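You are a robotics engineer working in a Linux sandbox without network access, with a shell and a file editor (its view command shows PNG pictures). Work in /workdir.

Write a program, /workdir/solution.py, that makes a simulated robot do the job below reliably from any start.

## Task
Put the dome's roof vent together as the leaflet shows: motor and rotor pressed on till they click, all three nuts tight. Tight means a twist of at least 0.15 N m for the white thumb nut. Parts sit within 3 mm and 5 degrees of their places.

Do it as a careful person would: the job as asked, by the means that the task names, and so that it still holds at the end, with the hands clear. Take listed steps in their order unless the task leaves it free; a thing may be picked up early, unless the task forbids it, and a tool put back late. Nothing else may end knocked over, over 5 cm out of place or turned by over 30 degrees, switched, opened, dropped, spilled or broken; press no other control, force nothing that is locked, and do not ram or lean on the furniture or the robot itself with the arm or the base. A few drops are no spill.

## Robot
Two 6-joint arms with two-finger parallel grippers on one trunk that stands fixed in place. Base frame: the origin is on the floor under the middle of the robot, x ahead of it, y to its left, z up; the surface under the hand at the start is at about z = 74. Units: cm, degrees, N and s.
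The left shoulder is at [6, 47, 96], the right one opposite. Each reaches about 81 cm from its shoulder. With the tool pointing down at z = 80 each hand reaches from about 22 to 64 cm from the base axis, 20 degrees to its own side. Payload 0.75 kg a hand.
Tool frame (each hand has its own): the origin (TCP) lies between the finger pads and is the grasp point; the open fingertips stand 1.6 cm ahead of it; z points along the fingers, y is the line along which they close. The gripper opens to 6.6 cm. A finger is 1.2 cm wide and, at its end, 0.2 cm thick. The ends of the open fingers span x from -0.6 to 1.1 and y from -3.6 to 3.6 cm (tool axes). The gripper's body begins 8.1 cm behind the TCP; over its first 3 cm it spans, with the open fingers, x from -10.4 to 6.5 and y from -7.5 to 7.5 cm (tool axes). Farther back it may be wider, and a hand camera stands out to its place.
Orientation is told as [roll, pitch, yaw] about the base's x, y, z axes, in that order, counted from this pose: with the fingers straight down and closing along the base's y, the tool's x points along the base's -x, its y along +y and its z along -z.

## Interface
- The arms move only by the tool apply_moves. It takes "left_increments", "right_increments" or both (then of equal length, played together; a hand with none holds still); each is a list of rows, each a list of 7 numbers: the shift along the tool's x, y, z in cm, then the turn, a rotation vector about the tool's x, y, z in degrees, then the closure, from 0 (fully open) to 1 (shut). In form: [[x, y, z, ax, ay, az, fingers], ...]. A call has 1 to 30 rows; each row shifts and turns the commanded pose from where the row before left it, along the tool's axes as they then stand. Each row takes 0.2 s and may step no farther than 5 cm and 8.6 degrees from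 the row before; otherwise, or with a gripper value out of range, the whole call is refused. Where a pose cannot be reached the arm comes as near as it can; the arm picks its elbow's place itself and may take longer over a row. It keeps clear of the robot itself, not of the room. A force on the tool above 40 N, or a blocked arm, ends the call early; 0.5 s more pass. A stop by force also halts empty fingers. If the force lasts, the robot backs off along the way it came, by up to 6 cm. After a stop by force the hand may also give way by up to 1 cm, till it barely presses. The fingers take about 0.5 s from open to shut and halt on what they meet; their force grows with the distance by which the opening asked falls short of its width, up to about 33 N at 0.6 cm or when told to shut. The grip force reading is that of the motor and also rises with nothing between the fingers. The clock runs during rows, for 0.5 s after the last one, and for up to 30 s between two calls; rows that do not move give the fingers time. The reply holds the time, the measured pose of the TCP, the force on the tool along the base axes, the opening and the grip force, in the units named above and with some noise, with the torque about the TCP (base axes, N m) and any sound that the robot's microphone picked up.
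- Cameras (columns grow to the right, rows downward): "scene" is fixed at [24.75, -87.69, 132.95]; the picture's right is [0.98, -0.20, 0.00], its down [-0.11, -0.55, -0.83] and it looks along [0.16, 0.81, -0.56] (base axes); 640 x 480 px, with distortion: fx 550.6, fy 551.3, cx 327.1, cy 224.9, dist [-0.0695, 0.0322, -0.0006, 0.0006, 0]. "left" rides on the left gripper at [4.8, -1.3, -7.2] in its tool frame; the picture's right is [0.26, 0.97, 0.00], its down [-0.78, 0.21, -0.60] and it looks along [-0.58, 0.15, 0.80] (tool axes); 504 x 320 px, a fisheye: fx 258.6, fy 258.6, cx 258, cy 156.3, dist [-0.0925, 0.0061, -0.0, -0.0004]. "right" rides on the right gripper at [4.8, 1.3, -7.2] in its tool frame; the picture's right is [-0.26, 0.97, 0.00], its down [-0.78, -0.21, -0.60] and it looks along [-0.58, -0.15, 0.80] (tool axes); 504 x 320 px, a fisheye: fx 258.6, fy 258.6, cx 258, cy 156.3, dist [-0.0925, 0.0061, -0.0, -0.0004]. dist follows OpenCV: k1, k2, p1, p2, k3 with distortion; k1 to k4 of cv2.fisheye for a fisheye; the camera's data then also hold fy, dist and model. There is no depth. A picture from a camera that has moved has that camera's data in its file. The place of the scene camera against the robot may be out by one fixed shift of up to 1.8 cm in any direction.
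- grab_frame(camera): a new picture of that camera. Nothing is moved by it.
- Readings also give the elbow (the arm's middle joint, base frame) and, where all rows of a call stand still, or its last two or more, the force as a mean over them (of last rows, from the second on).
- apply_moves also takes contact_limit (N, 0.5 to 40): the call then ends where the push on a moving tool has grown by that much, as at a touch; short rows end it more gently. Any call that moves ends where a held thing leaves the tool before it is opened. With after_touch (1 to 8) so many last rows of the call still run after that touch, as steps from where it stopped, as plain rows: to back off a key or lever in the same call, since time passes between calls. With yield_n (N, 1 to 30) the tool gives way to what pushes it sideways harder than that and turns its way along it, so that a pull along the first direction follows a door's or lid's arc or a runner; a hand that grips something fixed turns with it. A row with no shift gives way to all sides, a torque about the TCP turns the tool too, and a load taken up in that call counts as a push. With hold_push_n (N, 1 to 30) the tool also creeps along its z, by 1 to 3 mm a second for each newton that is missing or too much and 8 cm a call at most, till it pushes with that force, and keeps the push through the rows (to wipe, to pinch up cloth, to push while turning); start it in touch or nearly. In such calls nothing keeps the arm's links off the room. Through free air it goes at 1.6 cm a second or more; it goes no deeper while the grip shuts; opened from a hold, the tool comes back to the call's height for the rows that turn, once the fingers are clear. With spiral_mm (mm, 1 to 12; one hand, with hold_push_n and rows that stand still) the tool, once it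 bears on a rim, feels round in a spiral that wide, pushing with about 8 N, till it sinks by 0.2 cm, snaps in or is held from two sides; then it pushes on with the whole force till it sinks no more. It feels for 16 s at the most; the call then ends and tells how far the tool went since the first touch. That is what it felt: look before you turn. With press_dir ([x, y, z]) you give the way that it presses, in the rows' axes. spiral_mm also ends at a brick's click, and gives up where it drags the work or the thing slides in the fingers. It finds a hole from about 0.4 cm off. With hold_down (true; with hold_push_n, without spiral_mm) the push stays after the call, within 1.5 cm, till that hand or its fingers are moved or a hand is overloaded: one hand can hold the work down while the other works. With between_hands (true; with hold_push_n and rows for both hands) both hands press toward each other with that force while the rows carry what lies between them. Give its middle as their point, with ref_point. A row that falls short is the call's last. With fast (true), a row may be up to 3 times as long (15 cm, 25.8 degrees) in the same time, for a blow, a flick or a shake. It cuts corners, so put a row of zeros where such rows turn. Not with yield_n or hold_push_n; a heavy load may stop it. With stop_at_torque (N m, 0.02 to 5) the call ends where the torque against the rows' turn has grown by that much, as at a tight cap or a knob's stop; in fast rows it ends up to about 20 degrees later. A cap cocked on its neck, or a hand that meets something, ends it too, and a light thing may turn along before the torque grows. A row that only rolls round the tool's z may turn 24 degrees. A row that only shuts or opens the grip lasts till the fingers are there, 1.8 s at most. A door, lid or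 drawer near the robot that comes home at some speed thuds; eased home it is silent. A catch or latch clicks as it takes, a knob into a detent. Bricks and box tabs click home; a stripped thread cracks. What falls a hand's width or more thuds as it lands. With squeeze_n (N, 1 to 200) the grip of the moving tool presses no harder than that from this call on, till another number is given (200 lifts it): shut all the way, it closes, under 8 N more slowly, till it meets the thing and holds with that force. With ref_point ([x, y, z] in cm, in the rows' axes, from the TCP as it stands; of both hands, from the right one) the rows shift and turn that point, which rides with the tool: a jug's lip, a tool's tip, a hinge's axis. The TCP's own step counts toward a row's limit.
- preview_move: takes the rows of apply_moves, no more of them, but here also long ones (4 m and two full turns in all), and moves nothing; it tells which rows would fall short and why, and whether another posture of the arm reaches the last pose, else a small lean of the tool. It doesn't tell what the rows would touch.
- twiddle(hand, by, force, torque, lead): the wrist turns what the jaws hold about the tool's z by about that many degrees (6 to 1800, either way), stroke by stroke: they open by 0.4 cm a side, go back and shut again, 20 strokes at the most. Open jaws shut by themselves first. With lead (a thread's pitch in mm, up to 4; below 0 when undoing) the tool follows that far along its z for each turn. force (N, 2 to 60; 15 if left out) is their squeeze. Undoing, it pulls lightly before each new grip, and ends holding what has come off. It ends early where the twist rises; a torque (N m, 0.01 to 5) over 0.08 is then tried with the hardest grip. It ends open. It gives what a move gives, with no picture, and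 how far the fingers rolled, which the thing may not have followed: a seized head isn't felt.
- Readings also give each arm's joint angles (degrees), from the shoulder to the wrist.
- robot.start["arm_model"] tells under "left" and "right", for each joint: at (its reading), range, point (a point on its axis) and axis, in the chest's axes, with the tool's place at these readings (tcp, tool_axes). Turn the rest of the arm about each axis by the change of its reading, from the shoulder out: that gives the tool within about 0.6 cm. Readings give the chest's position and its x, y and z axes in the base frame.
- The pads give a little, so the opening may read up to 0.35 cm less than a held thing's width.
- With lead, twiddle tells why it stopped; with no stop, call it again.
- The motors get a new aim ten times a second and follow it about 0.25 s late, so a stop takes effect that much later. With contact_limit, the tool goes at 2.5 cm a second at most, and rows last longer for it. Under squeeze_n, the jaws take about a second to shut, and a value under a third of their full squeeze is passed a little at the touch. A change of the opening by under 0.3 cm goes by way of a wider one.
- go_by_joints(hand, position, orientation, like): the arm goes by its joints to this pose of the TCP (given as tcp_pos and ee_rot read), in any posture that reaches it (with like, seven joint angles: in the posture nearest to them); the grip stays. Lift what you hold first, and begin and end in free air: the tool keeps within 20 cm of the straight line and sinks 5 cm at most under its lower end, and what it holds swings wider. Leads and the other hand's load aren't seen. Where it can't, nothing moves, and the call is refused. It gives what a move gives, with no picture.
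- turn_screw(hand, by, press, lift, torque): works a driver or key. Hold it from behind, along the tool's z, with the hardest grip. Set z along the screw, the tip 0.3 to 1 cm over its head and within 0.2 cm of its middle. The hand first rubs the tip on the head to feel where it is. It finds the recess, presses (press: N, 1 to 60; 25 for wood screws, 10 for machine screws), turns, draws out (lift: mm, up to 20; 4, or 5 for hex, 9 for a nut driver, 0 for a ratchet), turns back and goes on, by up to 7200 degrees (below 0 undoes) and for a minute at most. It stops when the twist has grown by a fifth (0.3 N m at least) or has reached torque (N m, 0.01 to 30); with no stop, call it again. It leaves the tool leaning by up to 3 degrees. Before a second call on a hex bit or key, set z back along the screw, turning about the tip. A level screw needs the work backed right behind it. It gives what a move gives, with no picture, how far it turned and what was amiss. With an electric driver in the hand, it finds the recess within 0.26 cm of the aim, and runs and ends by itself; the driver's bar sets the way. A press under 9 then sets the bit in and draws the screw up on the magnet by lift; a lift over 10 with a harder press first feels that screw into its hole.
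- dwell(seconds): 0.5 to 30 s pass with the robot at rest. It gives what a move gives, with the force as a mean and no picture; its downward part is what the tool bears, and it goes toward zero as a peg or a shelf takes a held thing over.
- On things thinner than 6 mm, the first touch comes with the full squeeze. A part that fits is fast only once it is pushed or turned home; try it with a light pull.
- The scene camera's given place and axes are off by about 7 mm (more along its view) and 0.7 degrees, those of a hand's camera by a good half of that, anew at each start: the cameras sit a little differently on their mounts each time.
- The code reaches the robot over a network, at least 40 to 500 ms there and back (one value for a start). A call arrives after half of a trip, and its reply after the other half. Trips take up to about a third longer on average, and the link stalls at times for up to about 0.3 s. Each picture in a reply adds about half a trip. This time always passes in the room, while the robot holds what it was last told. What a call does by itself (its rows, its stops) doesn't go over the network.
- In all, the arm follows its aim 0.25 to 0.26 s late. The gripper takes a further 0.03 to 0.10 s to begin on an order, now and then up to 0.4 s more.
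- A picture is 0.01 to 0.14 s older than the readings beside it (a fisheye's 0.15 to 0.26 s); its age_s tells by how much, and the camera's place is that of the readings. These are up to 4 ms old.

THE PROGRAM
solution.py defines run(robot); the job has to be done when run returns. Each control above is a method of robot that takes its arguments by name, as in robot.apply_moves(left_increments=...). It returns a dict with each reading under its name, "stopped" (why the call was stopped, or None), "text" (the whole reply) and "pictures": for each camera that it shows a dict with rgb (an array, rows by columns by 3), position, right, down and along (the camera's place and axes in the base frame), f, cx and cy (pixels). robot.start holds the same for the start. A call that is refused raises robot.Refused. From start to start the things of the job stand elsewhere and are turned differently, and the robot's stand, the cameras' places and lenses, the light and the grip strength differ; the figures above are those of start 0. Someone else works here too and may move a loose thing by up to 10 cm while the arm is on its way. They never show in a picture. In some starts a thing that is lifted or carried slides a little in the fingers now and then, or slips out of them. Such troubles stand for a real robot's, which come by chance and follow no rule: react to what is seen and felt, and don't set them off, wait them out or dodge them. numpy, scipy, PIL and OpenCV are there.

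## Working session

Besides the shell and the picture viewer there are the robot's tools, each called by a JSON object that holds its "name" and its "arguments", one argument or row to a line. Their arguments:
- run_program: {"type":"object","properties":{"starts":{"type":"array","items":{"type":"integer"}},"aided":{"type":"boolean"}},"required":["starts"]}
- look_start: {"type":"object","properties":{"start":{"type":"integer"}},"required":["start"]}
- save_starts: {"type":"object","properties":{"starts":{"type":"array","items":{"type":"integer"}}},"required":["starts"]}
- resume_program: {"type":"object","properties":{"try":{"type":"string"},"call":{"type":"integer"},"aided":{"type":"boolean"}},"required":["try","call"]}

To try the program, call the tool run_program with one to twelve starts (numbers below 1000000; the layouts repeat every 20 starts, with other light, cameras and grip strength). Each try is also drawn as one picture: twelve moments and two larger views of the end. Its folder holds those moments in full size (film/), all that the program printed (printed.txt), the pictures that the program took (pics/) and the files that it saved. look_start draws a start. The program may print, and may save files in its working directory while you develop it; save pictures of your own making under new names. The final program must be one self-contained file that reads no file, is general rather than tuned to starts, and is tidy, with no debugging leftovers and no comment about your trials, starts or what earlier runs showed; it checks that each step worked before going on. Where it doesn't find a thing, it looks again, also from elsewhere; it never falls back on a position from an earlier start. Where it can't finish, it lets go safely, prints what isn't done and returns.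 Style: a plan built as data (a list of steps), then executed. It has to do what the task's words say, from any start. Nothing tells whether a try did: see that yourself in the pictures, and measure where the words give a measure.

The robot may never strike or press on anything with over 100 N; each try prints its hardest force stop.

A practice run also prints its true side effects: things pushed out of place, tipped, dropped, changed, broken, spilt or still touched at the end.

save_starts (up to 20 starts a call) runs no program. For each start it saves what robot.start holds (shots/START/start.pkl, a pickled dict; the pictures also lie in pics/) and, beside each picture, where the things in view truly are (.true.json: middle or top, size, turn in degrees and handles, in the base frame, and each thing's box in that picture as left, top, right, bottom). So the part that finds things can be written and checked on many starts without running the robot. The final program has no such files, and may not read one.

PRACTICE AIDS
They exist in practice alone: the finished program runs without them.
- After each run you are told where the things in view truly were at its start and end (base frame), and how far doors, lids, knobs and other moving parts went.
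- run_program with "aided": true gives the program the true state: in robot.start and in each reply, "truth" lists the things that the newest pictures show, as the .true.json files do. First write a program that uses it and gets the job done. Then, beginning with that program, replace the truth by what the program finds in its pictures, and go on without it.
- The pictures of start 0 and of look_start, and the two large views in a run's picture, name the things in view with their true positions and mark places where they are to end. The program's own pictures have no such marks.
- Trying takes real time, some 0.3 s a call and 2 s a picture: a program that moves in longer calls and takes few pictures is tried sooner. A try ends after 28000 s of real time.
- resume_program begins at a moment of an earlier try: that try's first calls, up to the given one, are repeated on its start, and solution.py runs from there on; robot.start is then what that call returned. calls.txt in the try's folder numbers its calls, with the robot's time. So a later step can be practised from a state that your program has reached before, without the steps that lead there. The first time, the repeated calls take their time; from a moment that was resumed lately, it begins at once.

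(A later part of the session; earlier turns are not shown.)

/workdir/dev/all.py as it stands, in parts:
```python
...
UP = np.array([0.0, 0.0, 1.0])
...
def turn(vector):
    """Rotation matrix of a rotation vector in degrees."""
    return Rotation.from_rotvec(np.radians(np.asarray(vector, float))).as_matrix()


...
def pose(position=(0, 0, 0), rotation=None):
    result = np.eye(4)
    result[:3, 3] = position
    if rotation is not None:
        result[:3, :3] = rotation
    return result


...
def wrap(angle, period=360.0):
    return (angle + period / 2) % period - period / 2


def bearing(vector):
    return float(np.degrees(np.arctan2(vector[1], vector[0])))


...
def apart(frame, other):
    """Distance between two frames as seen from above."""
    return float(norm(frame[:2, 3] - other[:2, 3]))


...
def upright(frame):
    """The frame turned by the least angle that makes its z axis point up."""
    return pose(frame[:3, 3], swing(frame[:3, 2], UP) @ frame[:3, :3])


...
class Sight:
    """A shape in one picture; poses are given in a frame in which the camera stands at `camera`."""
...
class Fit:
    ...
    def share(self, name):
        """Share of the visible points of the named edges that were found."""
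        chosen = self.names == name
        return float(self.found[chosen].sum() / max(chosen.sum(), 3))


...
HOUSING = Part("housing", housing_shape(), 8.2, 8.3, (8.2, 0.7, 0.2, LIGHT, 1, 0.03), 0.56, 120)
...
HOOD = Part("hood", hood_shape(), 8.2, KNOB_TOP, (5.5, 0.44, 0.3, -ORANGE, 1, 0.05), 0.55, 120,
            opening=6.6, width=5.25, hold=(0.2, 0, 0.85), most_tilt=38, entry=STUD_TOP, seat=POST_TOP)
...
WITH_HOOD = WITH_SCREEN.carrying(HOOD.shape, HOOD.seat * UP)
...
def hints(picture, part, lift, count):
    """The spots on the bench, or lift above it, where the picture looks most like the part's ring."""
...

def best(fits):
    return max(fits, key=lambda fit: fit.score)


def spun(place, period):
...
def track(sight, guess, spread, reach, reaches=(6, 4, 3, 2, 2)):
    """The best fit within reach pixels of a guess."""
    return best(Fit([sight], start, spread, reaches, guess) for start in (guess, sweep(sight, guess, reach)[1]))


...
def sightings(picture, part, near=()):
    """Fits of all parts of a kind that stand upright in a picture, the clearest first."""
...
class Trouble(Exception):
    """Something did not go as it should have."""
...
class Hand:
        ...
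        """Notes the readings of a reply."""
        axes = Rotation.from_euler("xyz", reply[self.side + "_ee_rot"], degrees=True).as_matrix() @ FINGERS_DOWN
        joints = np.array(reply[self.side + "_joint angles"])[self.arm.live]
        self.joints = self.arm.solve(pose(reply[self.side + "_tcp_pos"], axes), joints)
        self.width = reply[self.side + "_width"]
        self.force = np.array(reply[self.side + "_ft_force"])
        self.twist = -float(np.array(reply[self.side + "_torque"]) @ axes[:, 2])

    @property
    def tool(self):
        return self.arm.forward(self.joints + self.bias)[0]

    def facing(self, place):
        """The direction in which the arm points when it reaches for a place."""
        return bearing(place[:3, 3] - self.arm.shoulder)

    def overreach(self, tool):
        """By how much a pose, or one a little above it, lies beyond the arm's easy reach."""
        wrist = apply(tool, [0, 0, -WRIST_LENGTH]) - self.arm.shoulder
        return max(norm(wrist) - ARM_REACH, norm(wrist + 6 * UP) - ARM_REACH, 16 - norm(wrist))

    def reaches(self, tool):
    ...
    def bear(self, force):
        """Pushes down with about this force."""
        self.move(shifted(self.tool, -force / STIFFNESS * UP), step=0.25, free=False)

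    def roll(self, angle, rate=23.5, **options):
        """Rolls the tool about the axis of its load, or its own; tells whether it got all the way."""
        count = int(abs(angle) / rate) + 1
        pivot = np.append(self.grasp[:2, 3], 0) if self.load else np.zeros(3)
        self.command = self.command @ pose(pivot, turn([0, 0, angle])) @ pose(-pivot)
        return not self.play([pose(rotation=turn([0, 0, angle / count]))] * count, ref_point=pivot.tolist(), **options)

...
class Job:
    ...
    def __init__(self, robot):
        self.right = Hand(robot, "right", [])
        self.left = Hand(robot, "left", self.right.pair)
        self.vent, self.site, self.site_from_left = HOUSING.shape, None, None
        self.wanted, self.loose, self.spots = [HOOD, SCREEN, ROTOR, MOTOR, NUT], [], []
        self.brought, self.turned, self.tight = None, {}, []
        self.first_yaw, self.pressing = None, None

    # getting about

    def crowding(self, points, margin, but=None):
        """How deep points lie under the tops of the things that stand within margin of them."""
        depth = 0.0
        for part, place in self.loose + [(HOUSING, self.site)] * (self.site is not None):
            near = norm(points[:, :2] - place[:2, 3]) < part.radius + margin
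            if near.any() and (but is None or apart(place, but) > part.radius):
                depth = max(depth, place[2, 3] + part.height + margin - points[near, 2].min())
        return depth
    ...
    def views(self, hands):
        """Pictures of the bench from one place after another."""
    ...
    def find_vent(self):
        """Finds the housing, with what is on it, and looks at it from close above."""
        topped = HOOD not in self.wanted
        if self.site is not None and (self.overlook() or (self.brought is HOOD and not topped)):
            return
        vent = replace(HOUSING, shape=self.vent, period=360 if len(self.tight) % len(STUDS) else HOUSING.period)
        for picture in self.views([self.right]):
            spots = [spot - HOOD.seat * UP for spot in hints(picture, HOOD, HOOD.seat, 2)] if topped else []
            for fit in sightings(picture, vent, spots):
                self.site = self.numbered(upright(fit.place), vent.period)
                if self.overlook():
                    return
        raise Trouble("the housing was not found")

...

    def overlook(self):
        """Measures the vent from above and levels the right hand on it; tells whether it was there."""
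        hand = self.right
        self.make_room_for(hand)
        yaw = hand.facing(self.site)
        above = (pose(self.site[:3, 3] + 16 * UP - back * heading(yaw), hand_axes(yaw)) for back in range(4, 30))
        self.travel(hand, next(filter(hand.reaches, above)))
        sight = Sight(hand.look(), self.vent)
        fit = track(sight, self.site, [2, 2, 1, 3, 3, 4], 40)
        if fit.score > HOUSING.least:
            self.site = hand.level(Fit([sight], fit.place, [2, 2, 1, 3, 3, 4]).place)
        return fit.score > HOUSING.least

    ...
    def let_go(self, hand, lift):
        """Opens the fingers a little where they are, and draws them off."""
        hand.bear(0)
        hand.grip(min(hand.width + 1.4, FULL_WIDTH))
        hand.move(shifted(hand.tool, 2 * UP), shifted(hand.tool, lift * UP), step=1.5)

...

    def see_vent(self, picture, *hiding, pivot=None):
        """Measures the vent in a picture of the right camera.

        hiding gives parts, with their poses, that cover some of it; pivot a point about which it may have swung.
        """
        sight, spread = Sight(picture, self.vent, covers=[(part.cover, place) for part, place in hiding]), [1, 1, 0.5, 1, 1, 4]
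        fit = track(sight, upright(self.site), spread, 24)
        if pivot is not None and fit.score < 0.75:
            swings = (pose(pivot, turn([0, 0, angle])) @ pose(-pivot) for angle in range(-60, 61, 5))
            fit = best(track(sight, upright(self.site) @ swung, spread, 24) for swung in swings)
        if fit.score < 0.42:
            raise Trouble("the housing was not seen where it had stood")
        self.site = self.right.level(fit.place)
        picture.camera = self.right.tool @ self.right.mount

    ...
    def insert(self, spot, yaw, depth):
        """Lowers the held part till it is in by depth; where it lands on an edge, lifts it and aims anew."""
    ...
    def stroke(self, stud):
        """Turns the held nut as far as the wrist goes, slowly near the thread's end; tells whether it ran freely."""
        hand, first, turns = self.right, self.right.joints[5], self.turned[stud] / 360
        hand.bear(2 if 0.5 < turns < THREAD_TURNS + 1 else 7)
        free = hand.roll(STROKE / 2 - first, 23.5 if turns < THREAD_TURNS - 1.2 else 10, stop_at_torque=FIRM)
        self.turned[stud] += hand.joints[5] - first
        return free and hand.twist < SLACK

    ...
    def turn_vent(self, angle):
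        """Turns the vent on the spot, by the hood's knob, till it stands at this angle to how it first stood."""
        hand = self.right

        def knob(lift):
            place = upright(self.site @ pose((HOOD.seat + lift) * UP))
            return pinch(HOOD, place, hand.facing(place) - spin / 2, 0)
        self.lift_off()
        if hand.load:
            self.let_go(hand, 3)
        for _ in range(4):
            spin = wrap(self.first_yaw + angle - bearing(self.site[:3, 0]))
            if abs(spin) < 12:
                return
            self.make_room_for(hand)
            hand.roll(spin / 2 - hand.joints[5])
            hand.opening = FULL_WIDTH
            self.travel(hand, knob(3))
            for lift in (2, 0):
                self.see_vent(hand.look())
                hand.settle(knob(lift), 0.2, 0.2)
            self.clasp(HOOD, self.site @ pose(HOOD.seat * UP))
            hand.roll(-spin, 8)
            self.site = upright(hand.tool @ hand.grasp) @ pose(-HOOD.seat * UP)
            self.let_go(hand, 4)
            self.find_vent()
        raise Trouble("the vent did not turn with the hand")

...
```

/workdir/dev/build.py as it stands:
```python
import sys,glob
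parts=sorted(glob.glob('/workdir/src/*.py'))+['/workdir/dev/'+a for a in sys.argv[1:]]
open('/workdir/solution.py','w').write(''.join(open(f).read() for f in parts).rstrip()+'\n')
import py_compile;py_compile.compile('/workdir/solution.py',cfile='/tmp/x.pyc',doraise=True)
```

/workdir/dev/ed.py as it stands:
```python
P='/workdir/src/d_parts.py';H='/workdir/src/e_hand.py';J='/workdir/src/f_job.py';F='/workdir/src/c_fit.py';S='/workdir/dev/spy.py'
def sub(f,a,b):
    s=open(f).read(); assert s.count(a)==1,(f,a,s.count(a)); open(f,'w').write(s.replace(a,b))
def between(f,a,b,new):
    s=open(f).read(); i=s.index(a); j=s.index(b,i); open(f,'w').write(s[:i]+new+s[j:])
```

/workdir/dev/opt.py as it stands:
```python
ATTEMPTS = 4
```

```bash
cd /workdir && cat > /tmp/e5.py <<'EOF'
import sys; sys.path.insert(0,'/workdir/dev')
from ed import *
sub(P,'''def best(fits):
    return max(fits, key=lambda fit: fit.score)
''','''def best(fits):
    """The best of some fits; holes count extra, as they alone tell the hood's like-looking turns apart."""
    return max(fits, key=lambda fit: fit.score + 0.3 * fit.share("hole"))
''')
between(J,'''        topped = HOOD not in self.wanted
''','    def overlook(','''        if self.site is not None and (self.overlook() or (self.brought is HOOD and not self.topped)):
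            return
        vent = replace(HOUSING, shape=WITH_HOOD if self.topped else self.vent)
        for picture in self.views([self.right]):
            spots = [spot - HOOD.seat * UP for spot in hints(picture, HOOD, HOOD.seat, 2)] if self.topped else []
            for fit in sightings(picture, vent, spots):
                self.site = self.numbered(upright(fit.place))
                if self.overlook():
                    return
        raise Trouble("the housing was not found")

    def numbered(self, site):
        """A pose of the housing, turned by thirds so that each stud keeps its number; at first 0 is the one away from the left arm."""
        change = bearing(site[:3, 0]) - (self.left.facing(site) - 20 if self.site is None else bearing(self.site[:3, 0]))
        return site @ pose(rotation=turn([0, 0, wrap(change, 120) - change]))

    def fit_vent(self, sight, spread, reach, pivot=np.zeros(3)):
        """Fits the vent near where it stood; with the hood on, it may have swung about a pivot."""
        fit = track(sight, upright(self.site), spread, reach)
        if self.topped and (fit.score < 0.78 or fit.share("hole") < 0.55):
            swings = (pose(pivot, turn([0, 0, angle])) @ pose(-pivot) for angle in range(-45, 46, 5))
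            fit = best(track(sight, upright(self.site) @ swung, spread, reach) for swung in swings)
        return fit

''')
sub(J,'''        fit = track(sight, self.site, [2, 2, 1, 3, 3, 4], 40)
''','''        fit = self.fit_vent(sight, [2, 2, 1, 3, 3, 4], 40)
''')
between(J,'    def see_vent(','''            raise Trouble("the housing was not seen where''','''    def see_vent(self, picture, *hiding, pivot=np.zeros(3)):
        """Measures the vent in a picture of the right camera; hiding gives parts, with their poses, that cover some of it."""
        sight = Sight(picture, self.vent, covers=[(part.cover, place) for part, place in hiding])
        fit = self.fit_vent(sight, [1, 1, 0.5, 1, 1, 4], 24, pivot)
        if fit.score < (0.62 if self.topped else 0.42):
''')
sub(J,'''    # getting about
''','''    @property
    def topped(self):
        return HOOD not in self.wanted

    # getting about
''')
sub(J,'hand.bear(2 if 0.5 < turns','hand.bear(0 if 0.5 < turns')
sub(J,'''            hand.roll(-spin, 8)
''','''            hand.bear(0)
            hand.roll(-spin, 8)
''')
EOF
python3 /tmp/e5.py; grep -l "" runs/*/out.txt | wc -l; grep -H "left the fingers\|left the tool\|thud" runs/*/out.txt runs/*/printed.txt | cut -c1-210 | sort -u | head -20; for d in runs/0[1-3]*; do [ -f $d/out.txt ] && echo -n "${d#runs/}:$(grep -c '^> .* take' $d/out.txt) "; done
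```

```text
50
runs/015_start1/out.txt:   ! 192 205.2 apply_moves {'stopped': 'stopped in row 4 (right hand): the held thing left the tool; the commanded pose is now the measured one'}
runs/022_start0/out.txt:   ! 18 27.4 apply_moves {'stopped': 'stopped in row 8 (right hand): the held thing left the tool; the commanded pose is now the measured one'}
runs/022_start0/out.txt:press the motor into its cup till it clicks: the motor left the fingers
runs/022_start0/printed.txt:press the motor into its cup till it clicks: the motor left the fingers
runs/023_start0/out.txt:   ! 107 128.6 apply_moves {'stopped': 'stopped in row 8 (right hand): the held thing left the tool; the commanded pose is now the measured one'}
runs/023_start0/out.txt:set the hood on the studs: the hood left the fingers
runs/023_start0/printed.txt:set the hood on the studs: the hood left the fingers
runs/030_start44/out.txt:   ! 317 544.1 apply_moves {'stopped': 'stopped in row 9 (right hand): the held thing left the tool; the commanded pose is now the measured one'}
010_start1:0 011_start1:0 011_start2:0 012_start1:0 013_start1:0 014_start1:0 015_start1:0 016_start0:0 016_start1:0 017_start0:0 018_start0:0 018_start1:0 019_start0:0 020_start0:0 021_start22:0 021_start25:0 021_start26:0 021_start28:0 021_start31:0 021_start34:0 022_start0:8 022_start2:2 023_start0:7 023_start2:1 024_start0:2 024_start2:2 025_start0:2 025_start2:9 026_start43:9 026_start44:8 027_start44:3 028_start44:0 029_start44:0 030_start44:0 031_start44:0 032_start44:0 033_start44:0 034_start44:0 035_start44:0 036_start44:3 037_start43:9 037_start47:10 037_start53:9 037_start58:9 
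```

```bash
cd /workdir && python3 dev/build.py spy.py opt.py; python3 -m pyflakes dev/all.py 2>/dev/null | head
```

```text
(no output)
```

{"name": "run_program", "arguments": {
  "starts": [100,101,102,105,106,108,109,110,111,112,114,115],
  "aided": true
}}

```text
start 100: the program ran to its end; ended at 351 s after 288 calls; force stops 1, the hardest at 40 N; side effects: none; picture: runs/038_start100/film.png
truly, at the start (base frame, cm): vent housing middle [48.2, -14.2, 77.8], turned -90.0 degrees; insect screen middle [51.8, -35.2, 75.4], turned -86.0 degrees; solar hood middle [50.7, 5.8, 75.0], turned -90.0 degrees; fan motor middle [29.8, -17.8, 75.7], turned -105.0 degrees; fan rotor middle [36.7, -31.1, 75.0], turned -90.0 degrees; white thumb nut middle [29.5, 3.2, 74.8], turned -123.0 degrees; white thumb nut middle [28.7, -9.0, 74.8], turned -67.0 degrees; white thumb nut middle [34.9, -5.3, 74.8], turned -82.0 degrees; green mosaic pane middle [54.7, -52.9, 79.4], turned 0.0 degrees; vent leaflet middle [72.0, -31.2, 87.3], turned -90.0 degrees; brass post middle [40.7, -59.2, 79.8], turned -90.0 degrees; brass post middle [35.7, -59.2, 79.8], turned -90.0 degrees; yellow mosaic pane middle [54.7, -56.5, 79.4], turned 0.0 degrees; purple mosaic pane middle [54.7, -60.1, 79.4], turned 0.0 degrees; brass post middle [40.7, -64.2, 79.8], turned -90.0 degrees; brass post middle [35.7, -64.2, 79.8], turned -90.0 degrees
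truly, at the end (base frame, cm): vent housing middle [50.6, -16.5, 77.8], turned -129.0 degrees; insect screen middle [50.7, -16.5, 78.8], turned -113.0 degrees; solar hood middle [50.6, -16.5, 81.2], turned -129.0 degrees; white thumb nut middle [29.5, 3.2, 74.8], turned -123.0 degrees; white thumb nut middle [44.2, -19.0, 81.6], turned -99.0 degrees; white thumb nut middle [34.9, -5.3, 74.8], turned -82.0 degrees; brass post middle [35.7, -59.2, 79.8], turned -90.0 degrees; brass post middle [40.7, -59.2, 79.8], turned -90.0 degrees; brass post middle [35.7, -64.2, 79.8], turned -90.0 degrees; brass post middle [40.7, -64.2, 79.8], turned -90.0 degrees; green mosaic pane middle [54.7, -52.9, 79.4], turned 0.0 degrees; yellow mosaic pane middle [54.7, -56.5, 79.4], turned 0.0 degrees; post holder middle [38.2, -64.2, 74.9], turned -90.0 degrees; brass post middle [35.7, -69.2, 79.8], turned -90.0 degrees; brass post middle [40.7, -69.2, 79.8], turned -90.0 degrees; purple mosaic pane middle [54.7, -60.1, 79.4], turned 0.0 degrees
truly, parts that move: dome door turns from 0 (shut) to 95 (open) degrees: 0 at the start, 0 to 0 on the way, 0 at the end
tighten the first nut: the left hand was stopped (left hand out of reach, approached as far as the arm can)
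tighten the first nut: the left hand was stopped (left hand out of reach, approached as far as the arm can)
tighten the first nut: the left hand was stopped (left hand out of reach, approached as far as the arm can)
Not done: tighten the first nut; turn the second stud to the front; start the second nut; tighten the second nut; turn the third s
take the hands clear: the left hand was stopped (stopped in row 7 (left hand): the force on the tool passed its limit at 40 N (the
 real 703 cpu 38

start 101: the program ran to its end; ended at 305 s after 274 calls; force stops 0; side effects: none; picture: runs/038_start101/film.png
truly, at the start (base frame, cm): vent housing middle [48.2, -14.2, 77.8], turned -90.0 degrees; insect screen middle [49.8, -37.2, 75.4], turned -58.0 degrees; solar hood middle [50.7, 5.8, 75.0], turned -90.0 degrees; fan motor middle [30.2, -18.9, 75.7], turned -105.0 degrees; fan rotor middle [34.1, -29.2, 75.0], turned -83.0 degrees; white thumb nut middle [27.8, -2.6, 74.8], turned -61.0 degrees; white thumb nut middle [28.6, -9.8, 74.8], turned -63.0 degrees; white thumb nut middle [36.7, -2.0, 74.8], turned -111.0 degrees; brass post middle [35.7, -59.2, 79.8], turned -90.0 degrees
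truly, at the end (base frame, cm): vent housing middle [48.0, -14.2, 77.8], turned -90.0 degrees; insect screen middle [48.0, -14.1, 78.8], turned -44.0 degrees; solar hood middle [31.3, -21.6, 75.0], turned -93.0 degrees; fan rotor middle [48.0, -14.1, 78.3], turned -91.0 degrees; white thumb nut middle [27.8, -2.6, 74.8], turned -61.0 degrees; white thumb nut middle [28.6, -9.8, 74.8], turned -63.0 degrees; white thumb nut middle [36.7, -2.0, 74.8], turned -111.0 degrees; brass post middle [35.7, -59.2, 79.8], turned -90.0 degrees; brass post middle [40.7, -59.2, 79.8], turned -90.0 degrees; brass post middle [35.7, -64.2, 79.8], turned -90.0 degrees; brass post middle [40.7, -64.2, 79.8], turned -90.0 degrees; green mosaic pane middle [54.7, -52.9, 79.4], turned 0.0 degrees; yellow mosaic pane middle [54.7, -56.5, 79.4], turned 0.0 degrees; post holder middle [38.2, -64.2, 74.9], turned -90.0 degrees; brass post middle [35.7, -69.2, 79.8], turned -90.0 degrees; brass post middle [40.7, -69.2, 79.8], turned -90.0 degrees
truly, parts that move: dome door turns from 0 (shut) to 95 (open) degrees: 0 at the start, 0 to 0 on the way, 0 at the end
set the hood on the studs: the hood and the housing were not both seen from the side
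set the hood on the studs: the right hand was stopped (right hand out of reach, approached as far as the arm can)
set the hood on the studs: the hood and the housing were not both seen from the side
set the hood on the studs: the hood and the housing were not both seen from the side
Not done: set the hood on the studs; start the first nut; tighten the first nut; turn the second stud to the front; start the seco
 real 561 cpu 20

start 102: the program ran to its end; ended at 381 s after 309 calls; force stops 0; side effects: none; picture: runs/038_start102/film.png
truly, at the start (base frame, cm): vent housing middle [47.8, -12.7, 77.8], turned -93.0 degrees; insect screen middle [52.7, -32.2, 75.4], turned -90.0 degrees; solar hood middle [50.7, 5.8, 75.0], turned -90.0 degrees; fan motor middle [28.5, -20.3, 75.7], turned -94.0 degrees; fan rotor middle [39.4, -36.2, 75.0], turned -76.0 degrees; white thumb nut middle [35.6, 9.3, 74.8], turned -68.0 degrees; white thumb nut middle [30.3, 2.8, 74.8], turned -95.0 degrees; white thumb nut middle [31.7, -6.0, 74.8], turned -105.0 degrees; vent leaflet middle [72.0, -31.2, 87.3], turned -90.0 degrees
truly, at the end (base frame, cm): vent housing middle [51.6, -17.2, 77.8], turned -129.0 degrees; insect screen middle [51.7, -17.2, 78.8], turned -119.0 degrees; solar hood middle [51.7, -17.2, 81.2], turned -129.0 degrees; white thumb nut middle [35.6, 9.3, 74.8], turned -68.0 degrees; white thumb nut middle [30.3, 2.8, 74.8], turned -95.0 degrees; white thumb nut middle [45.3, -19.7, 81.6], turned -141.0 degrees; brass post middle [35.7, -59.2, 79.8], turned -90.0 degrees; brass post middle [40.7, -59.2, 79.8], turned -90.0 degrees; brass post middle [35.7, -64.2, 79.8], turned -90.0 degrees; brass post middle [40.7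, -64.2, 79.8], turned -90.0 degrees; green mosaic pane middle [54.7, -52.9, 79.4], turned 0.0 degrees; yellow mosaic pane middle [54.7, -56.5, 79.4], turned 0.0 degrees; post holder middle [38.2, -64.2, 74.9], turned -90.0 degrees; brass post middle [35.7, -69.2, 79.8], turned -90.0 degrees; purple mosaic pane middle [54.7, -60.1, 79.4], turned 0.0 degrees; brass post middle [40.7, -69.2, 79.8], turned -90.0 degrees
truly, parts that move: dome door turns from 0 (shut) to 95 (open) degrees: 0 at the start, 0 to 0 on the way, 0 at the end
tighten the first nut: the left hand was stopped (left hand out of reach, approached as far as the arm can)
tighten the first nut: the left hand was stopped (left hand out of reach, approached as far as the arm can)
tighten the first nut: the left hand was stopped (left hand out of reach, approached as far as the arm can)
tighten the first nut: the left hand was stopped (left hand out of reach, approached as far as the arm can)
Not done: tighten the first nut; turn the second stud to the front; start the second nut; tighten the second nut; turn the third s
 real 741 cpu 30

start 105: the program ran to its end; ended at 371 s after 262 calls; force stops 0; side effects: none; picture: runs/038_start105/film.png
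truly, at the start (base frame, cm): vent housing middle [48.2, -14.2, 77.8], turned -90.0 degrees; insect screen middle [49.5, -37.4, 75.4], turned -85.0 degrees; solar hood middle [50.7, 5.8, 75.0], turned -90.0 degrees; fan motor middle [32.5, -20.8, 75.7], turned -87.0 degrees; fan rotor middle [36.7, -31.1, 75.0], turned -90.0 degrees; white thumb nut middle [34.9, 10.4, 74.8], turned -89.0 degrees; white thumb nut middle [33.9, 1.8, 74.8], turned -63.0 degrees; white thumb nut middle [36.0, -4.2, 74.8], turned -86.0 degrees; brass post middle [40.7, -59.2, 79.8], turned -90.0 degrees; green mosaic pane middle [54.7, -52.9, 79.4], turned 0.0 degrees; brass post middle [35.7, -59.2, 79.8], turned -90.0 degrees; yellow mosaic pane middle [54.7, -56.5, 79.4], turned 0.0 degrees; brass post middle [40.7, -64.2, 79.8], turned -90.0 degrees; brass post middle [35.7, -64.2, 79.8], turned -90.0 degrees; purple mosaic pane middle [54.7, -60.1, 79.4], turned 0.0 degrees; vent leaflet middle [72.0, -31.2, 87.3], turned -90.0 degrees
truly, at the end (base frame, cm): vent housing middle [52.4, -18.8, 77.8], turned -142.0 degrees; insect screen middle [52.5, -18.8, 78.8], turned -124.0 degrees; solar hood middle [52.4, -18.8, 81.2], turned -142.0 degrees; white thumb nut middle [33.9, 1.8, 74.8], turned -63.0 degrees; white thumb nut middle [45.7, -19.7, 81.7], turned -131.0 degrees; vent leaflet middle [72.0, -31.2, 87.3], turned -90.0 degrees; green mosaic pane middle [54.7, -52.9, 79.4], turned 0.0 degrees; yellow mosaic pane middle [54.7, -56.5, 79.4], turned 0.0 degrees; brass post middle [40.7, -59.2, 79.8], turned -90.0 degrees; brass post middle [35.7, -59.2, 79.8], turned -90.0 degrees; purple mosaic pane middle [54.7, -60.1, 79.4], turned 0.0 degrees
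truly, parts that move: dome door turns from 0 (shut) to 95 (open) degrees: 0 at the start, 0 to 0 on the way, 0 at the end
Traceback (most recent call last):
  File "solution.py", line 1616, in run
    main(spy)
    ~~~~^^^^^
  File "solution.py", line 1500, in run
    if not carry_out(job, *step):
           ~~~~~~~~~^^^^^^^^^^^^
  File "solution.py", line 1606, in carry_out
    return _carry(job, name, *a)
  File "solution.py", line 1488, in carry_out
    job.recover()
    ~~~~~~~~~~~^^
  File "solution.py", line 1565, in wrapper
    if before: print('>', spy.n, spy.t, name, *map(short, a)); return fn(self, *a, **k)
                                                                      ~~^^^^^^^^^^^^^^^
  File "solution.py", line 1452, in recover
    hand.roll(-hand.joints[5])
    ~~~~~~~~~^^^^^^^^^^^^^^^^^
  File "solution.py", line 819, in roll
    return not self.play([pose(rotation=turn([0, 0, angle / count]))] * count, ref_point=pivot.tolist(), **options)
               ~~~~~~~~~^^^^^^^^^^^^^^^^^^^^^^^^^^^^^^^^^^^^^^^^^^^^^^^^^^^^^^^^^^^^^^^^^^^^^^^^^^^^^^^^^^^^^^^^^^^
  File "solution.py", line 744, in play
    reply = self.call("apply_moves", **{self.side + "_increments": rows[first:first + 30]}, **options)
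  File "solution.py", line 729, in call
    reply = getattr(self.robot, control)(**arguments)
  File "solution.py", line 1527, in call
    if ABORT and any(w in str(extra) for w in ('other arm', 'leant', 'blocked')): raise RuntimeError('abort')
                                                                                  ^^^^^^^^^^^^^^^^^^^^^^^^^^^
RuntimeError: abort
tighten the first nut: the left hand was stopped (left hand out of reach, approached as far as the arm can)
Traceback (most recent call last):
RuntimeError: abort
 real 743 cpu 33

start 106: the program ran to its end; ended at 507 s after 298 calls; force stops 0; side effects: none; picture: runs/038_start106/film.png
truly, at the start (base frame, cm): vent housing middle [47.9, -13.3, 77.8], turned -91.0 degrees; insect screen middle [52.5, -34.7, 75.4], turned -96.0 degrees; solar hood middle [50.7, 5.8, 75.0], turned -90.0 degrees; fan motor middle [32.5, -20.1, 75.7], turned -115.0 degrees; fan rotor middle [34.2, -33.6, 75.0], turned -87.0 degrees; white thumb nut middle [36.2, 9.0, 74.8], turned -73.0 degrees; white thumb nut middle [32.0, 1.5, 74.8], turned -118.0 degrees; white thumb nut middle [28.9, -16.0, 74.8], turned -94.0 degrees; green mosaic pane middle [54.7, -52.9, 79.4], turned 0.0 degrees; brass post middle [40.7, -59.2, 79.8], turned -90.0 degrees; brass post middle [35.7, -59.2, 79.8], turned -90.0 degrees; yellow mosaic pane middle [54.7, -56.5, 79.4], turned 0.0 degrees; vent leaflet middle [72.0, -31.2, 87.3], turned -90.0 degrees; brass post middle [40.7, -64.2, 79.8], turned -90.0 degrees; brass post middle [35.7, -64.2, 79.8], turned -90.0 degrees; purple mosaic pane middle [54.7, -60.1, 79.4], turned 0.0 degrees
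truly, at the end (base frame, cm): vent housing middle [50.3, -15.9, 77.8], turned -122.0 degrees; insect screen middle [50.3, -16.0, 78.8], turned -113.0 degrees; solar hood middle [50.3, -16.0, 81.2], turned -122.0 degrees; white thumb nut middle [36.2, 9.0, 74.8], turned -73.0 degrees; white thumb nut middle [32.0, 1.5, 74.8], turned -118.0 degrees; white thumb nut middle [44.3, -19.2, 81.6], turned -151.0 degrees; brass post middle [35.7, -59.2, 79.8], turned -90.0 degrees; brass post middle [40.7, -59.2, 79.8], turned -90.0 degrees; brass post middle [35.7, -64.2, 79.8], turned -90.0 degrees; green mosaic pane middle [54.7, -52.9, 79.4], turned 0.0 degrees; brass post middle [40.7, -64.2, 79.8], turned -90.0 degrees; yellow mosaic pane middle [54.7, -56.5, 79.4], turned 0.0 degrees; post holder middle [38.2, -64.2, 74.9], turned -90.0 degrees; brass post middle [35.7, -69.2, 79.8], turned -90.0 degrees; purple mosaic pane middle [54.7, -60.1, 79.4], turned 0.0 degrees; brass post middle [40.7, -69.2, 79.8], turned -90.0 degrees
truly, parts that move: dome door turns from 0 (shut) to 95 (open) degrees: 0 at the start, 0 to 0 on the way, 0 at the end
tighten the first nut: the left hand was stopped (left hand out of reach, approached as far as the arm can)
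tighten the first nut: the left hand was stopped (left hand out of reach, approached as far as the arm can)
tighten the first nut: the left hand was stopped (left hand out of reach, approached as far as the arm can)
tighten the first nut: the left hand was stopped (left hand out of reach, approached as far as the arm can)
Not done: tighten the first nut; turn the second stud to the front; start the second nut; tighten the second nut; turn the third s
 real 920 cpu 36

start 108: the program ran to its end; ended at 583 s after 432 calls; force stops 0; side effects: none; picture: runs/038_start108/film.png
truly, at the start (base frame, cm): vent housing middle [47.9, -13.0, 77.8], turned -86.0 degrees; insect screen middle [50.3, -36.7, 75.4], turned -94.0 degrees; solar hood middle [50.7, 5.8, 75.0], turned -90.0 degrees; fan motor middle [28.2, -17.8, 75.7], turned -121.0 degrees; fan rotor middle [34.0, -28.4, 75.0], turned -79.0 degrees; white thumb nut middle [37.3, 13.5, 74.8], turned -113.0 degrees; white thumb nut middle [31.2, 1.3, 74.8], turned -75.0 degrees; white thumb nut middle [28.6, -6.3, 74.8], turned -116.0 degrees; green mosaic pane middle [54.7, -52.9, 79.4], turned 0.0 degrees; yellow mosaic pane middle [54.7, -56.5, 79.4], turned 0.0 degrees; brass post middle [40.7, -59.2, 79.8], turned -90.0 degrees; vent leaflet middle [72.0, -31.2, 87.3], turned -90.0 degrees; brass post middle [35.7, -59.2, 79.8], turned -90.0 degrees; purple mosaic pane middle [54.7, -60.1, 79.4], turned 0.0 degrees; brass post middle [40.7, -64.2, 79.8], turned -90.0 degrees; purple mosaic pane middle [54.7, -63.7, 79.4], turned 0.0 degrees
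truly, at the end (base frame, cm): vent housing middle [54.1, -18.7, 77.8], turned 103.0 degrees; insect screen middle [54.2, -18.7, 78.8], turned 122.0 degrees; solar hood middle [54.0, -18.7, 81.2], turned 103.0 degrees; white thumb nut middle [37.3, 13.5, 74.8], turned -113.0 degrees; white thumb nut middle [47.5, -20.3, 81.7], turned -110.0 degrees; white thumb nut middle [56.0, -12.2, 81.5], turned 148.0 degrees; brass post middle [35.7, -59.2, 79.8], turned -90.0 degrees; brass post middle [40.7, -59.2, 79.8], turned -90.0 degrees; brass post middle [35.7, -64.2, 79.8], turned -90.0 degrees; brass post middle [40.7, -64.2, 79.8], turned -90.0 degrees; green mosaic pane middle [54.7, -52.9, 79.4], turned 0.0 degrees; yellow mosaic pane middle [54.7, -56.5, 79.4], turned 0.0 degrees; post holder middle [38.2, -64.2, 74.9], turned -90.0 degrees; brass post middle [35.7, -69.2, 79.8], turned -90.0 degrees; brass post middle [40.7, -69.2, 79.8], turned -90.0 degrees; purple mosaic pane middle [54.7, -60.1, 79.4], turned 0.0 degrees
truly, parts that move: dome door turns from 0 (shut) to 95 (open) degrees: 0 at the start, 0 to 0 on the way, 0 at the end
tighten the second nut: the left hand was stopped (left hand out of reach, approached as far as the arm can)
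tighten the second nut: the vent was not seen from the side
tighten the second nut: the left hand was stopped (left hand out of reach, approached as far as the arm can)
tighten the second nut: the vent was not seen from the side
Not done: tighten the second nut; turn the third stud to the front; start the third nut; tighten the third nut; turn the vent to h
 real 1149 cpu 37

start 109: the program ran to its end; ended at 840 s after 648 calls; force stops 0; side effects: none; picture: runs/038_start109/film.png
truly, at the start (base frame, cm): vent housing middle [48.2, -14.2, 77.8], turned -90.0 degrees; insect screen middle [52.6, -33.4, 75.4], turned -84.0 degrees; solar hood middle [50.7, 5.8, 75.0], turned -90.0 degrees; fan motor middle [32.3, -21.3, 75.7], turned -112.0 degrees; fan rotor middle [37.7, -36.7, 75.0], turned -100.0 degrees; white thumb nut middle [36.8, 11.3, 74.8], turned -59.0 degrees; white thumb nut middle [32.9, 0.6, 74.8], turned -68.0 degrees; white thumb nut middle [28.4, -12.2, 74.8], turned -85.0 degrees; green mosaic pane middle [54.7, -52.9, 79.4], turned 0.0 degrees; brass post middle [40.7, -59.2, 79.8], turned -90.0 degrees; brass post middle [35.7, -59.2, 79.8], turned -90.0 degrees; yellow mosaic pane middle [54.7, -56.5, 79.4], turned 0.0 degrees; purple mosaic pane middle [54.7, -60.1, 79.4], turned 0.0 degrees; brass post middle [40.7, -64.2, 79.8], turned -90.0 degrees; brass post middle [35.7, -64.2, 79.8], turned -90.0 degrees; vent leaflet middle [72.0, -31.2, 87.3], turned -90.0 degrees
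truly, at the end (base frame, cm): vent housing middle [54.9, -14.5, 77.8], turned -83.0 degrees; insect screen middle [55.0, -14.6, 78.8], turned -65.0 degrees; solar hood middle [55.0, -14.5, 81.2], turned -83.0 degrees; white thumb nut middle [50.8, -9.1, 81.5], turned -163.0 degrees; white thumb nut middle [61.7, -13.6, 81.5], turned 76.0 degrees; white thumb nut middle [52.3, -20.8, 81.5], turned -55.0 degrees; brass post middle [35.7, -59.2, 79.8], turned -90.0 degrees; brass post middle [40.7, -59.2, 79.8], turned -90.0 degrees; brass post middle [35.7, -64.2, 79.8], turned -90.0 degrees; brass post middle [40.7, -64.2, 79.8], turned -90.0 degrees; green mosaic pane middle [54.7, -52.9, 79.4], turned 0.0 degrees; yellow mosaic pane middle [54.7, -56.5, 79.4], turned 0.0 degrees; post holder middle [38.2, -64.2, 74.9], turned -90.0 degrees; brass post middle [35.7, -69.2, 79.8], turned -90.0 degrees; purple mosaic pane middle [54.7, -60.1, 79.4], turned 0.0 degrees; brass post middle [40.7, -69.2, 79.8], turned -90.0 degrees
truly, parts that move: dome door turns from 0 (shut) to 95 (open) degrees: 0 at the start, 0 to 0 on the way, 0 at the end
The vent is put together.
 real 1731 cpu 57

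start 110: the program ran to its end; ended at 192 s after 102 calls; force stops 0; side effects: none; picture: runs/038_start110/film.png
truly, at the start (base frame, cm): vent housing middle [47.7, -12.8, 77.8], turned -88.0 degrees; insect screen middle [52.6, -35.5, 75.4], turned -77.0 degrees; solar hood middle [50.7, 5.8, 75.0], turned -90.0 degrees; fan motor middle [30.0, -20.4, 75.7], turned -117.0 degrees; fan rotor middle [35.2, -30.3, 75.0], turned -114.0 degrees; white thumb nut middle [29.6, 6.0, 74.8], turned -89.0 degrees; white thumb nut middle [34.3, 0.5, 74.8], turned -82.0 degrees; white thumb nut middle [31.7, -6.9, 74.8], turned -71.0 degrees; green mosaic pane middle [54.7, -52.9, 79.4], turned 0.0 degrees; brass post middle [40.7, -59.2, 79.8], turned -90.0 degrees; brass post middle [35.7, -59.2, 79.8], turned -90.0 degrees; vent leaflet middle [72.0, -31.2, 87.3], turned -90.0 degrees; yellow mosaic pane middle [54.7, -56.5, 79.4], turned 0.0 degrees; purple mosaic pane middle [54.7, -60.1, 79.4], turned 0.0 degrees; brass post middle [40.7, -64.2, 79.8], turned -90.0 degrees; brass post middle [35.7, -64.2, 79.8], turned -90.0 degrees
truly, at the end (base frame, cm): vent housing middle [47.7, -12.8, 77.8], turned -88.0 degrees; insect screen middle [52.6, -35.5, 75.4], turned -77.0 degrees; solar hood middle [50.7, 5.8, 75.0], turned -90.0 degrees; fan motor middle [47.7, -12.8, 76.5], turned -136.0 degrees; fan rotor middle [49.2, -13.4, 78.4], turned -127.0 degrees; white thumb nut middle [29.6, 6.0, 74.8], turned -89.0 degrees; white thumb nut middle [34.3, 0.5, 74.8], turned -82.0 degrees; white thumb nut middle [31.7, -6.9, 74.8], turned -71.0 degrees; brass post middle [35.7, -59.2, 79.8], turned -90.0 degrees; brass post middle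 [40.7, -59.2, 79.8], turned -90.0 degrees; brass post middle [35.7, -64.2, 79.8], turned -90.0 degrees; brass post middle [40.7, -64.2, 79.8], turned -90.0 degrees; green mosaic pane middle [54.7, -52.9, 79.4], turned 0.0 degrees; yellow mosaic pane middle [54.7, -56.5, 79.4], turned 0.0 degrees; post holder middle [38.2, -64.2, 74.9], turned -90.0 degrees; brass post middle [35.7, -69.2, 79.8], turned -90.0 degrees
truly, parts that move: dome door turns from 0 (shut) to 95 (open) degrees: 0 at the start, 0 to 0 on the way, 0 at the end
press the rotor onto the shaft till it clicks: the rotor left the fingers
press the rotor onto the shaft till it clicks: the right hand was stopped (stopped in row 1 (right hand): the held thing left the
press the rotor onto the shaft till it clicks: no rotor was found
press the rotor onto the shaft till it clicks: no rotor was found
Not done: press the rotor onto the shaft till it clicks; set the screen on its ledge; set the hood on the studs; start the first n
 real 323 cpu 27

start 111: the program ran to its end; ended at 710 s after 565 calls; force stops 0; side effects: wv nut is still touched; picture: runs/038_start111/film.png
truly, at the start (base frame, cm): vent housing middle [49.2, -13.1, 77.8], turned -90.0 degrees; insect screen middle [50.4, -36.2, 75.4], turned -82.0 degrees; solar hood middle [50.7, 5.8, 75.0], turned -90.0 degrees; fan motor middle [29.4, -21.7, 75.7], turned -56.0 degrees; fan rotor middle [34.0, -30.4, 75.0], turned -87.0 degrees; white thumb nut middle [32.7, 9.7, 74.8], turned -98.0 degrees; white thumb nut middle [28.4, 0.5, 74.8], turned -92.0 degrees; white thumb nut middle [38.4, -2.9, 74.8], turned -113.0 degrees; brass post middle [35.7, -59.2, 79.8], turned -90.0 degrees; brass post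 middle [40.7, -59.2, 79.8], turned -90.0 degrees; green mosaic pane middle [54.7, -52.9, 79.4], turned 0.0 degrees; yellow mosaic pane middle [54.7, -56.5, 79.4], turned 0.0 degrees; brass post middle [35.7, -64.2, 79.8], turned -90.0 degrees; brass post middle [40.7, -64.2, 79.8], turned -90.0 degrees; vent leaflet middle [72.0, -31.2, 87.3], turned -90.0 degrees; purple mosaic pane middle [54.7, -60.1, 79.4], turned 0.0 degrees
truly, at the end (base frame, cm): vent housing middle [51.6, -14.5, 77.8], turned 39.0 degrees; insect screen middle [51.6, -14.6, 78.8], turned 57.0 degrees; solar hood middle [51.6, -14.5, 81.2], turned 39.0 degrees; fan rotor middle [51.5, -14.6, 78.3], turned 42.0 degrees; white thumb nut middle [49.3, -20.8, 85.1], turned -120.0 degrees; white thumb nut middle [58.3, -13.4, 81.5], turned 39.0 degrees; white thumb nut middle [47.2, -9.3, 81.5], turned -175.0 degrees; vent leaflet middle [72.0, -31.2, 87.3], turned -90.0 degrees; green mosaic pane middle [54.7, -52.9, 79.4], turned 0.0 degrees; yellow mosaic pane middle [54.7, -56.5, 79.4], turned 0.0 degrees; dome door middle [33.8, 69.4, 100.2], turned to 0.0 degrees (shut 0.0, open 95.0); pane holder middle [54.7, -61.7, 74.9], turned -90.0 degrees
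truly, parts that move: dome door turns from 0 (shut) to 95 (open) degrees: 0 at the start, 0 to 0 on the way, 0 at the end
Traceback (most recent call last):
  File "solution.py", line 1616, in run
    main(spy)
    ~~~~^^^^^
  File "solution.py", line 1500, in run
    if not carry_out(job, *step):
           ~~~~~~~~~^^^^^^^^^^^^
  File "solution.py", line 1606, in carry_out
    return _carry(job, name, *a)
  File "solution.py", line 1490, in carry_out
    action(job, *arguments)
    ~~~~~~^^^^^^^^^^^^^^^^^
  File "solution.py", line 1307, in start_nut
    hand.roll(-STROKE / 2 - hand.joints[5])
    ~~~~~~~~~^^^^^^^^^^^^^^^^^^^^^^^^^^^^^^
  File "solution.py", line 819, in roll
    return not self.play([pose(rotation=turn([0, 0, angle / count]))] * count, ref_point=pivot.tolist(), **options)
               ~~~~~~~~~^^^^^^^^^^^^^^^^^^^^^^^^^^^^^^^^^^^^^^^^^^^^^^^^^^^^^^^^^^^^^^^^^^^^^^^^^^^^^^^^^^^^^^^^^^^
  File "solution.py", line 744, in play
    reply = self.call("apply_moves", **{self.side + "_increments": rows[first:first + 30]}, **options)
  File "solution.py", line 729, in call
    reply = getattr(self.robot, control)(**arguments)
  File "solution.py", line 1519, in call
    r = getattr(self._r, name)(**k); self.n += 1
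Refused: row 1 steps farther than a row can; nothing moved
Traceback (most recent call last):
Refused: row 1 steps farther than a row can; nothing moved
 real 1463 cpu 39

start 112: the program ran to its end; ended at 561 s after 449 calls; force stops 1, the hardest at 40 N; side effects: none; picture: runs/038_start112/film.png
truly, at the start (base frame, cm): vent housing middle [48.2, -14.1, 77.8], turned -90.0 degrees; insect screen middle [50.5, -33.8, 75.4], turned -67.0 degrees; solar hood middle [50.7, 5.8, 75.0], turned -90.0 degrees; fan motor middle [32.6, -20.0, 75.7], turned -110.0 degrees; fan rotor middle [35.9, -35.1, 75.0], turned -113.0 degrees; white thumb nut middle [33.8, 8.9, 74.8], turned -106.0 degrees; white thumb nut middle [33.8, 0.9, 74.8], turned -124.0 degrees; white thumb nut middle [29.4, -5.9, 74.8], turned -128.0 degrees; brass post middle [35.7, -59.2, 79.8], turned -90.0 degrees; brass post middle [40.7, -59.2, 79.8], turned -90.0 degrees; green mosaic pane middle [54.7, -52.9, 79.4], turned 0.0 degrees; vent leaflet middle [72.0, -31.2, 87.3], turned -90.0 degrees; yellow mosaic pane middle [54.7, -56.5, 79.4], turned 0.0 degrees; brass post middle [35.7, -64.2, 79.8], turned -90.0 degrees; brass post middle [40.7, -64.2, 79.8], turned -90.0 degrees
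truly, at the end (base frame, cm): vent housing middle [52.6, -16.0, 77.8], turned 130.0 degrees; insect screen middle [52.6, -16.1, 78.8], turned 166.0 degrees; solar hood middle [52.6, -16.1, 81.2], turned 130.0 degrees; white thumb nut middle [47.4, -20.4, 81.6], turned -148.0 degrees; white thumb nut middle [28.8, 7.4, 74.8], turned -112.0 degrees; white thumb nut middle [51.4, -9.4, 81.5], turned 119.0 degrees; brass post middle [35.7, -59.2, 79.8], turned -90.0 degrees; brass post middle [40.7, -59.2, 79.8], turned -90.0 degrees; brass post middle [35.7, -64.2, 79.8], turned -90.0 degrees; green mosaic pane middle [54.7, -52.9, 79.4], turned 0.0 degrees; brass post middle [40.7, -64.2, 79.8], turned -90.0 degrees; yellow mosaic pane middle [54.7, -56.5, 79.4], turned 0.0 degrees; post holder middle [38.2, -64.2, 74.9], turned -90.0 degrees; brass post middle [35.7, -69.2, 79.8], turned -90.0 degrees; purple mosaic pane middle [54.7, -60.1, 79.4], turned 0.0 degrees; brass post middle [40.7, -69.2, 79.8], turned -90.0 degrees
truly, parts that move: dome door turns from 0 (shut) to 95 (open) degrees: 0 at the start, 0 to 0 on the way, 0 at the end
tighten the second nut: the left hand was stopped (left hand out of reach, approached as far as the arm can)
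tighten the second nut: the left hand was stopped (stopped in row 7 (left hand): the force on the tool passed its limit at 40 N (t
tighten the second nut: the left hand was stopped (left hand out of reach, approached as far as the arm can)
tighten the second nut: the left hand was stopped (left hand out of reach, approached as far as the arm can)
Not done: tighten the second nut; turn the third stud to the front; start the third nut; tighten the third nut; turn the vent to h
 real 1131 cpu 31

start 114: the program ran to its end; ended at 424 s after 336 calls; force stops 0; side effects: none; picture: runs/038_start114/film.png
truly, at the start (base frame, cm): vent housing middle [48.2, -14.2, 77.8], turned -90.0 degrees; insect screen middle [53.2, -34.1, 75.4], turned -89.0 degrees; solar hood middle [50.7, 5.8, 75.0], turned -90.0 degrees; fan motor middle [29.5, -11.5, 75.7], turned -65.0 degrees; fan rotor middle [35.7, -31.8, 75.0], turned -97.0 degrees; white thumb nut middle [30.9, 10.2, 74.8], turned -59.0 degrees; white thumb nut middle [30.3, 3.6, 74.8], turned -110.0 degrees; white thumb nut middle [35.6, -2.0, 74.8], turned -77.0 degrees; green mosaic pane middle [54.7, -52.9, 79.4], turned 0.0 degrees; vent leaflet middle [72.0, -31.2, 87.3], turned -90.0 degrees; brass post middle [40.7, -59.2, 79.8], turned -90.0 degrees; brass post middle [35.7, -59.2, 79.8], turned -90.0 degrees; yellow mosaic pane middle [54.7, -56.5, 79.4], turned 0.0 degrees; purple mosaic pane middle [54.7, -60.1, 79.4], turned 0.0 degrees; brass post middle [40.7, -64.2, 79.8], turned -90.0 degrees; brass post middle [35.7, -64.2, 79.8], turned -90.0 degrees
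truly, at the end (base frame, cm): vent housing middle [55.5, -23.4, 77.8], turned 156.0 degrees; insect screen middle [55.5, -23.5, 78.8], turned 172.0 degrees; solar hood middle [55.5, -23.5, 81.2], turned 156.0 degrees; white thumb nut middle [30.9, 10.2, 74.8], turned -59.0 degrees; white thumb nut middle [52.7, -29.7, 81.6], turned 169.0 degrees; white thumb nut middle [51.4, -18.0, 81.9], turned 88.0 degrees; brass post middle [35.7, -59.2, 79.8], turned -90.0 degrees; brass post middle [40.7, -59.2, 79.8], turned -90.0 degrees; brass post middle [35.7, -64.2, 79.8], turned -90.0 degrees; brass post middle [40.7, -64.2, 79.8], turned -90.0 degrees; green mosaic pane middle [54.7, -52.9, 79.4], turned 0.0 degrees; yellow mosaic pane middle [54.7, -56.5, 79.4], turned 0.0 degrees; post holder middle [38.2, -64.2, 74.9], turned -90.0 degrees; brass post middle [35.7, -69.2, 79.8], turned -90.0 degrees; purple mosaic pane middle [54.7, -60.1, 79.4], turned 0.0 degrees; brass post middle [40.7, -69.2, 79.8], turned -90.0 degrees
truly, parts that move: dome door turns from 0 (shut) to 95 (open) degrees: 0 at the start, 0 to 0 on the way, 0 at the end
tighten the first nut: the housing was not seen where it had stood
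tighten the first nut: the left hand was stopped (left hand out of reach, approached as far as the arm can)
tighten the first nut: the left hand was stopped (left hand out of reach, approached as far as the arm can)
tighten the first nut: the left hand was stopped (left hand out of reach, approached as far as the arm can)
Not done: tighten the first nut; turn the second stud to the front; start the second nut; tighten the second nut; turn the third s
 real 794 cpu 41

start 115: the program ran to its end; ended at 295 s after 198 calls; force stops 0; side effects: none; picture: runs/038_start115/film.png
truly, at the start (base frame, cm): vent housing middle [48.2, -14.2, 77.8], turned -90.0 degrees; insect screen middle [52.4, -35.4, 75.4], turned -89.0 degrees; solar hood middle [50.7, 5.8, 75.0], turned -90.0 degrees; fan motor middle [28.9, -17.8, 75.7], turned -101.0 degrees; fan rotor middle [36.1, -29.7, 75.0], turned -118.0 degrees; white thumb nut middle [31.7, 8.9, 74.8], turned -71.0 degrees; white thumb nut middle [29.6, -2.4, 74.8], turned -94.0 degrees; white thumb nut middle [37.2, -2.0, 74.8], turned -69.0 degrees
truly, at the end (base frame, cm): vent housing middle [48.5, -14.2, 77.8], turned -89.0 degrees; insect screen middle [49.2, -15.3, 79.1], turned -72.0 degrees; solar hood middle [50.7, 5.8, 75.0], turned -90.0 degrees; fan rotor middle [48.6, -14.1, 78.3], turned -115.0 degrees; white thumb nut middle [31.7, 8.9, 74.8], turned -71.0 degrees; white thumb nut middle [29.6, -2.4, 74.8], turned -94.0 degrees; white thumb nut middle [37.2, -2.0, 74.8], turned -69.0 degrees; brass post middle [35.7, -59.2, 79.8], turned -90.0 degrees; brass post middle [40.7, -59.2, 79.8], turned -90.0 degrees; brass post middle [35.7, -64.2, 79.8], turned -90.0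 degrees; brass post middle [40.7, -64.2, 79.8], turned -90.0 degrees; green mosaic pane middle [54.7, -52.9, 79.4], turned 0.0 degrees; yellow mosaic pane middle [54.7, -56.5, 79.4], turned 0.0 degrees; post holder middle [38.2, -64.2, 74.9], turned -90.0 degrees; brass post middle [35.7, -69.2, 79.8], turned -90.0 degrees; brass post middle [40.7, -69.2, 79.8], turned -90.0 degrees
truly, parts that move: dome door turns from 0 (shut) to 95 (open) degrees: 0 at the start, 0 to 0 on the way, 0 at the end
set the screen on its ledge: the screen was not seen in its seat
set the screen on its ledge: no screen was found
set the screen on its ledge: no screen was found
set the screen on its ledge: no screen was found
Not done: set the screen on its ledge; set the hood on the studs; start the first nut; tighten the first nut; turn the second stud
 real 515 cpu 37
```

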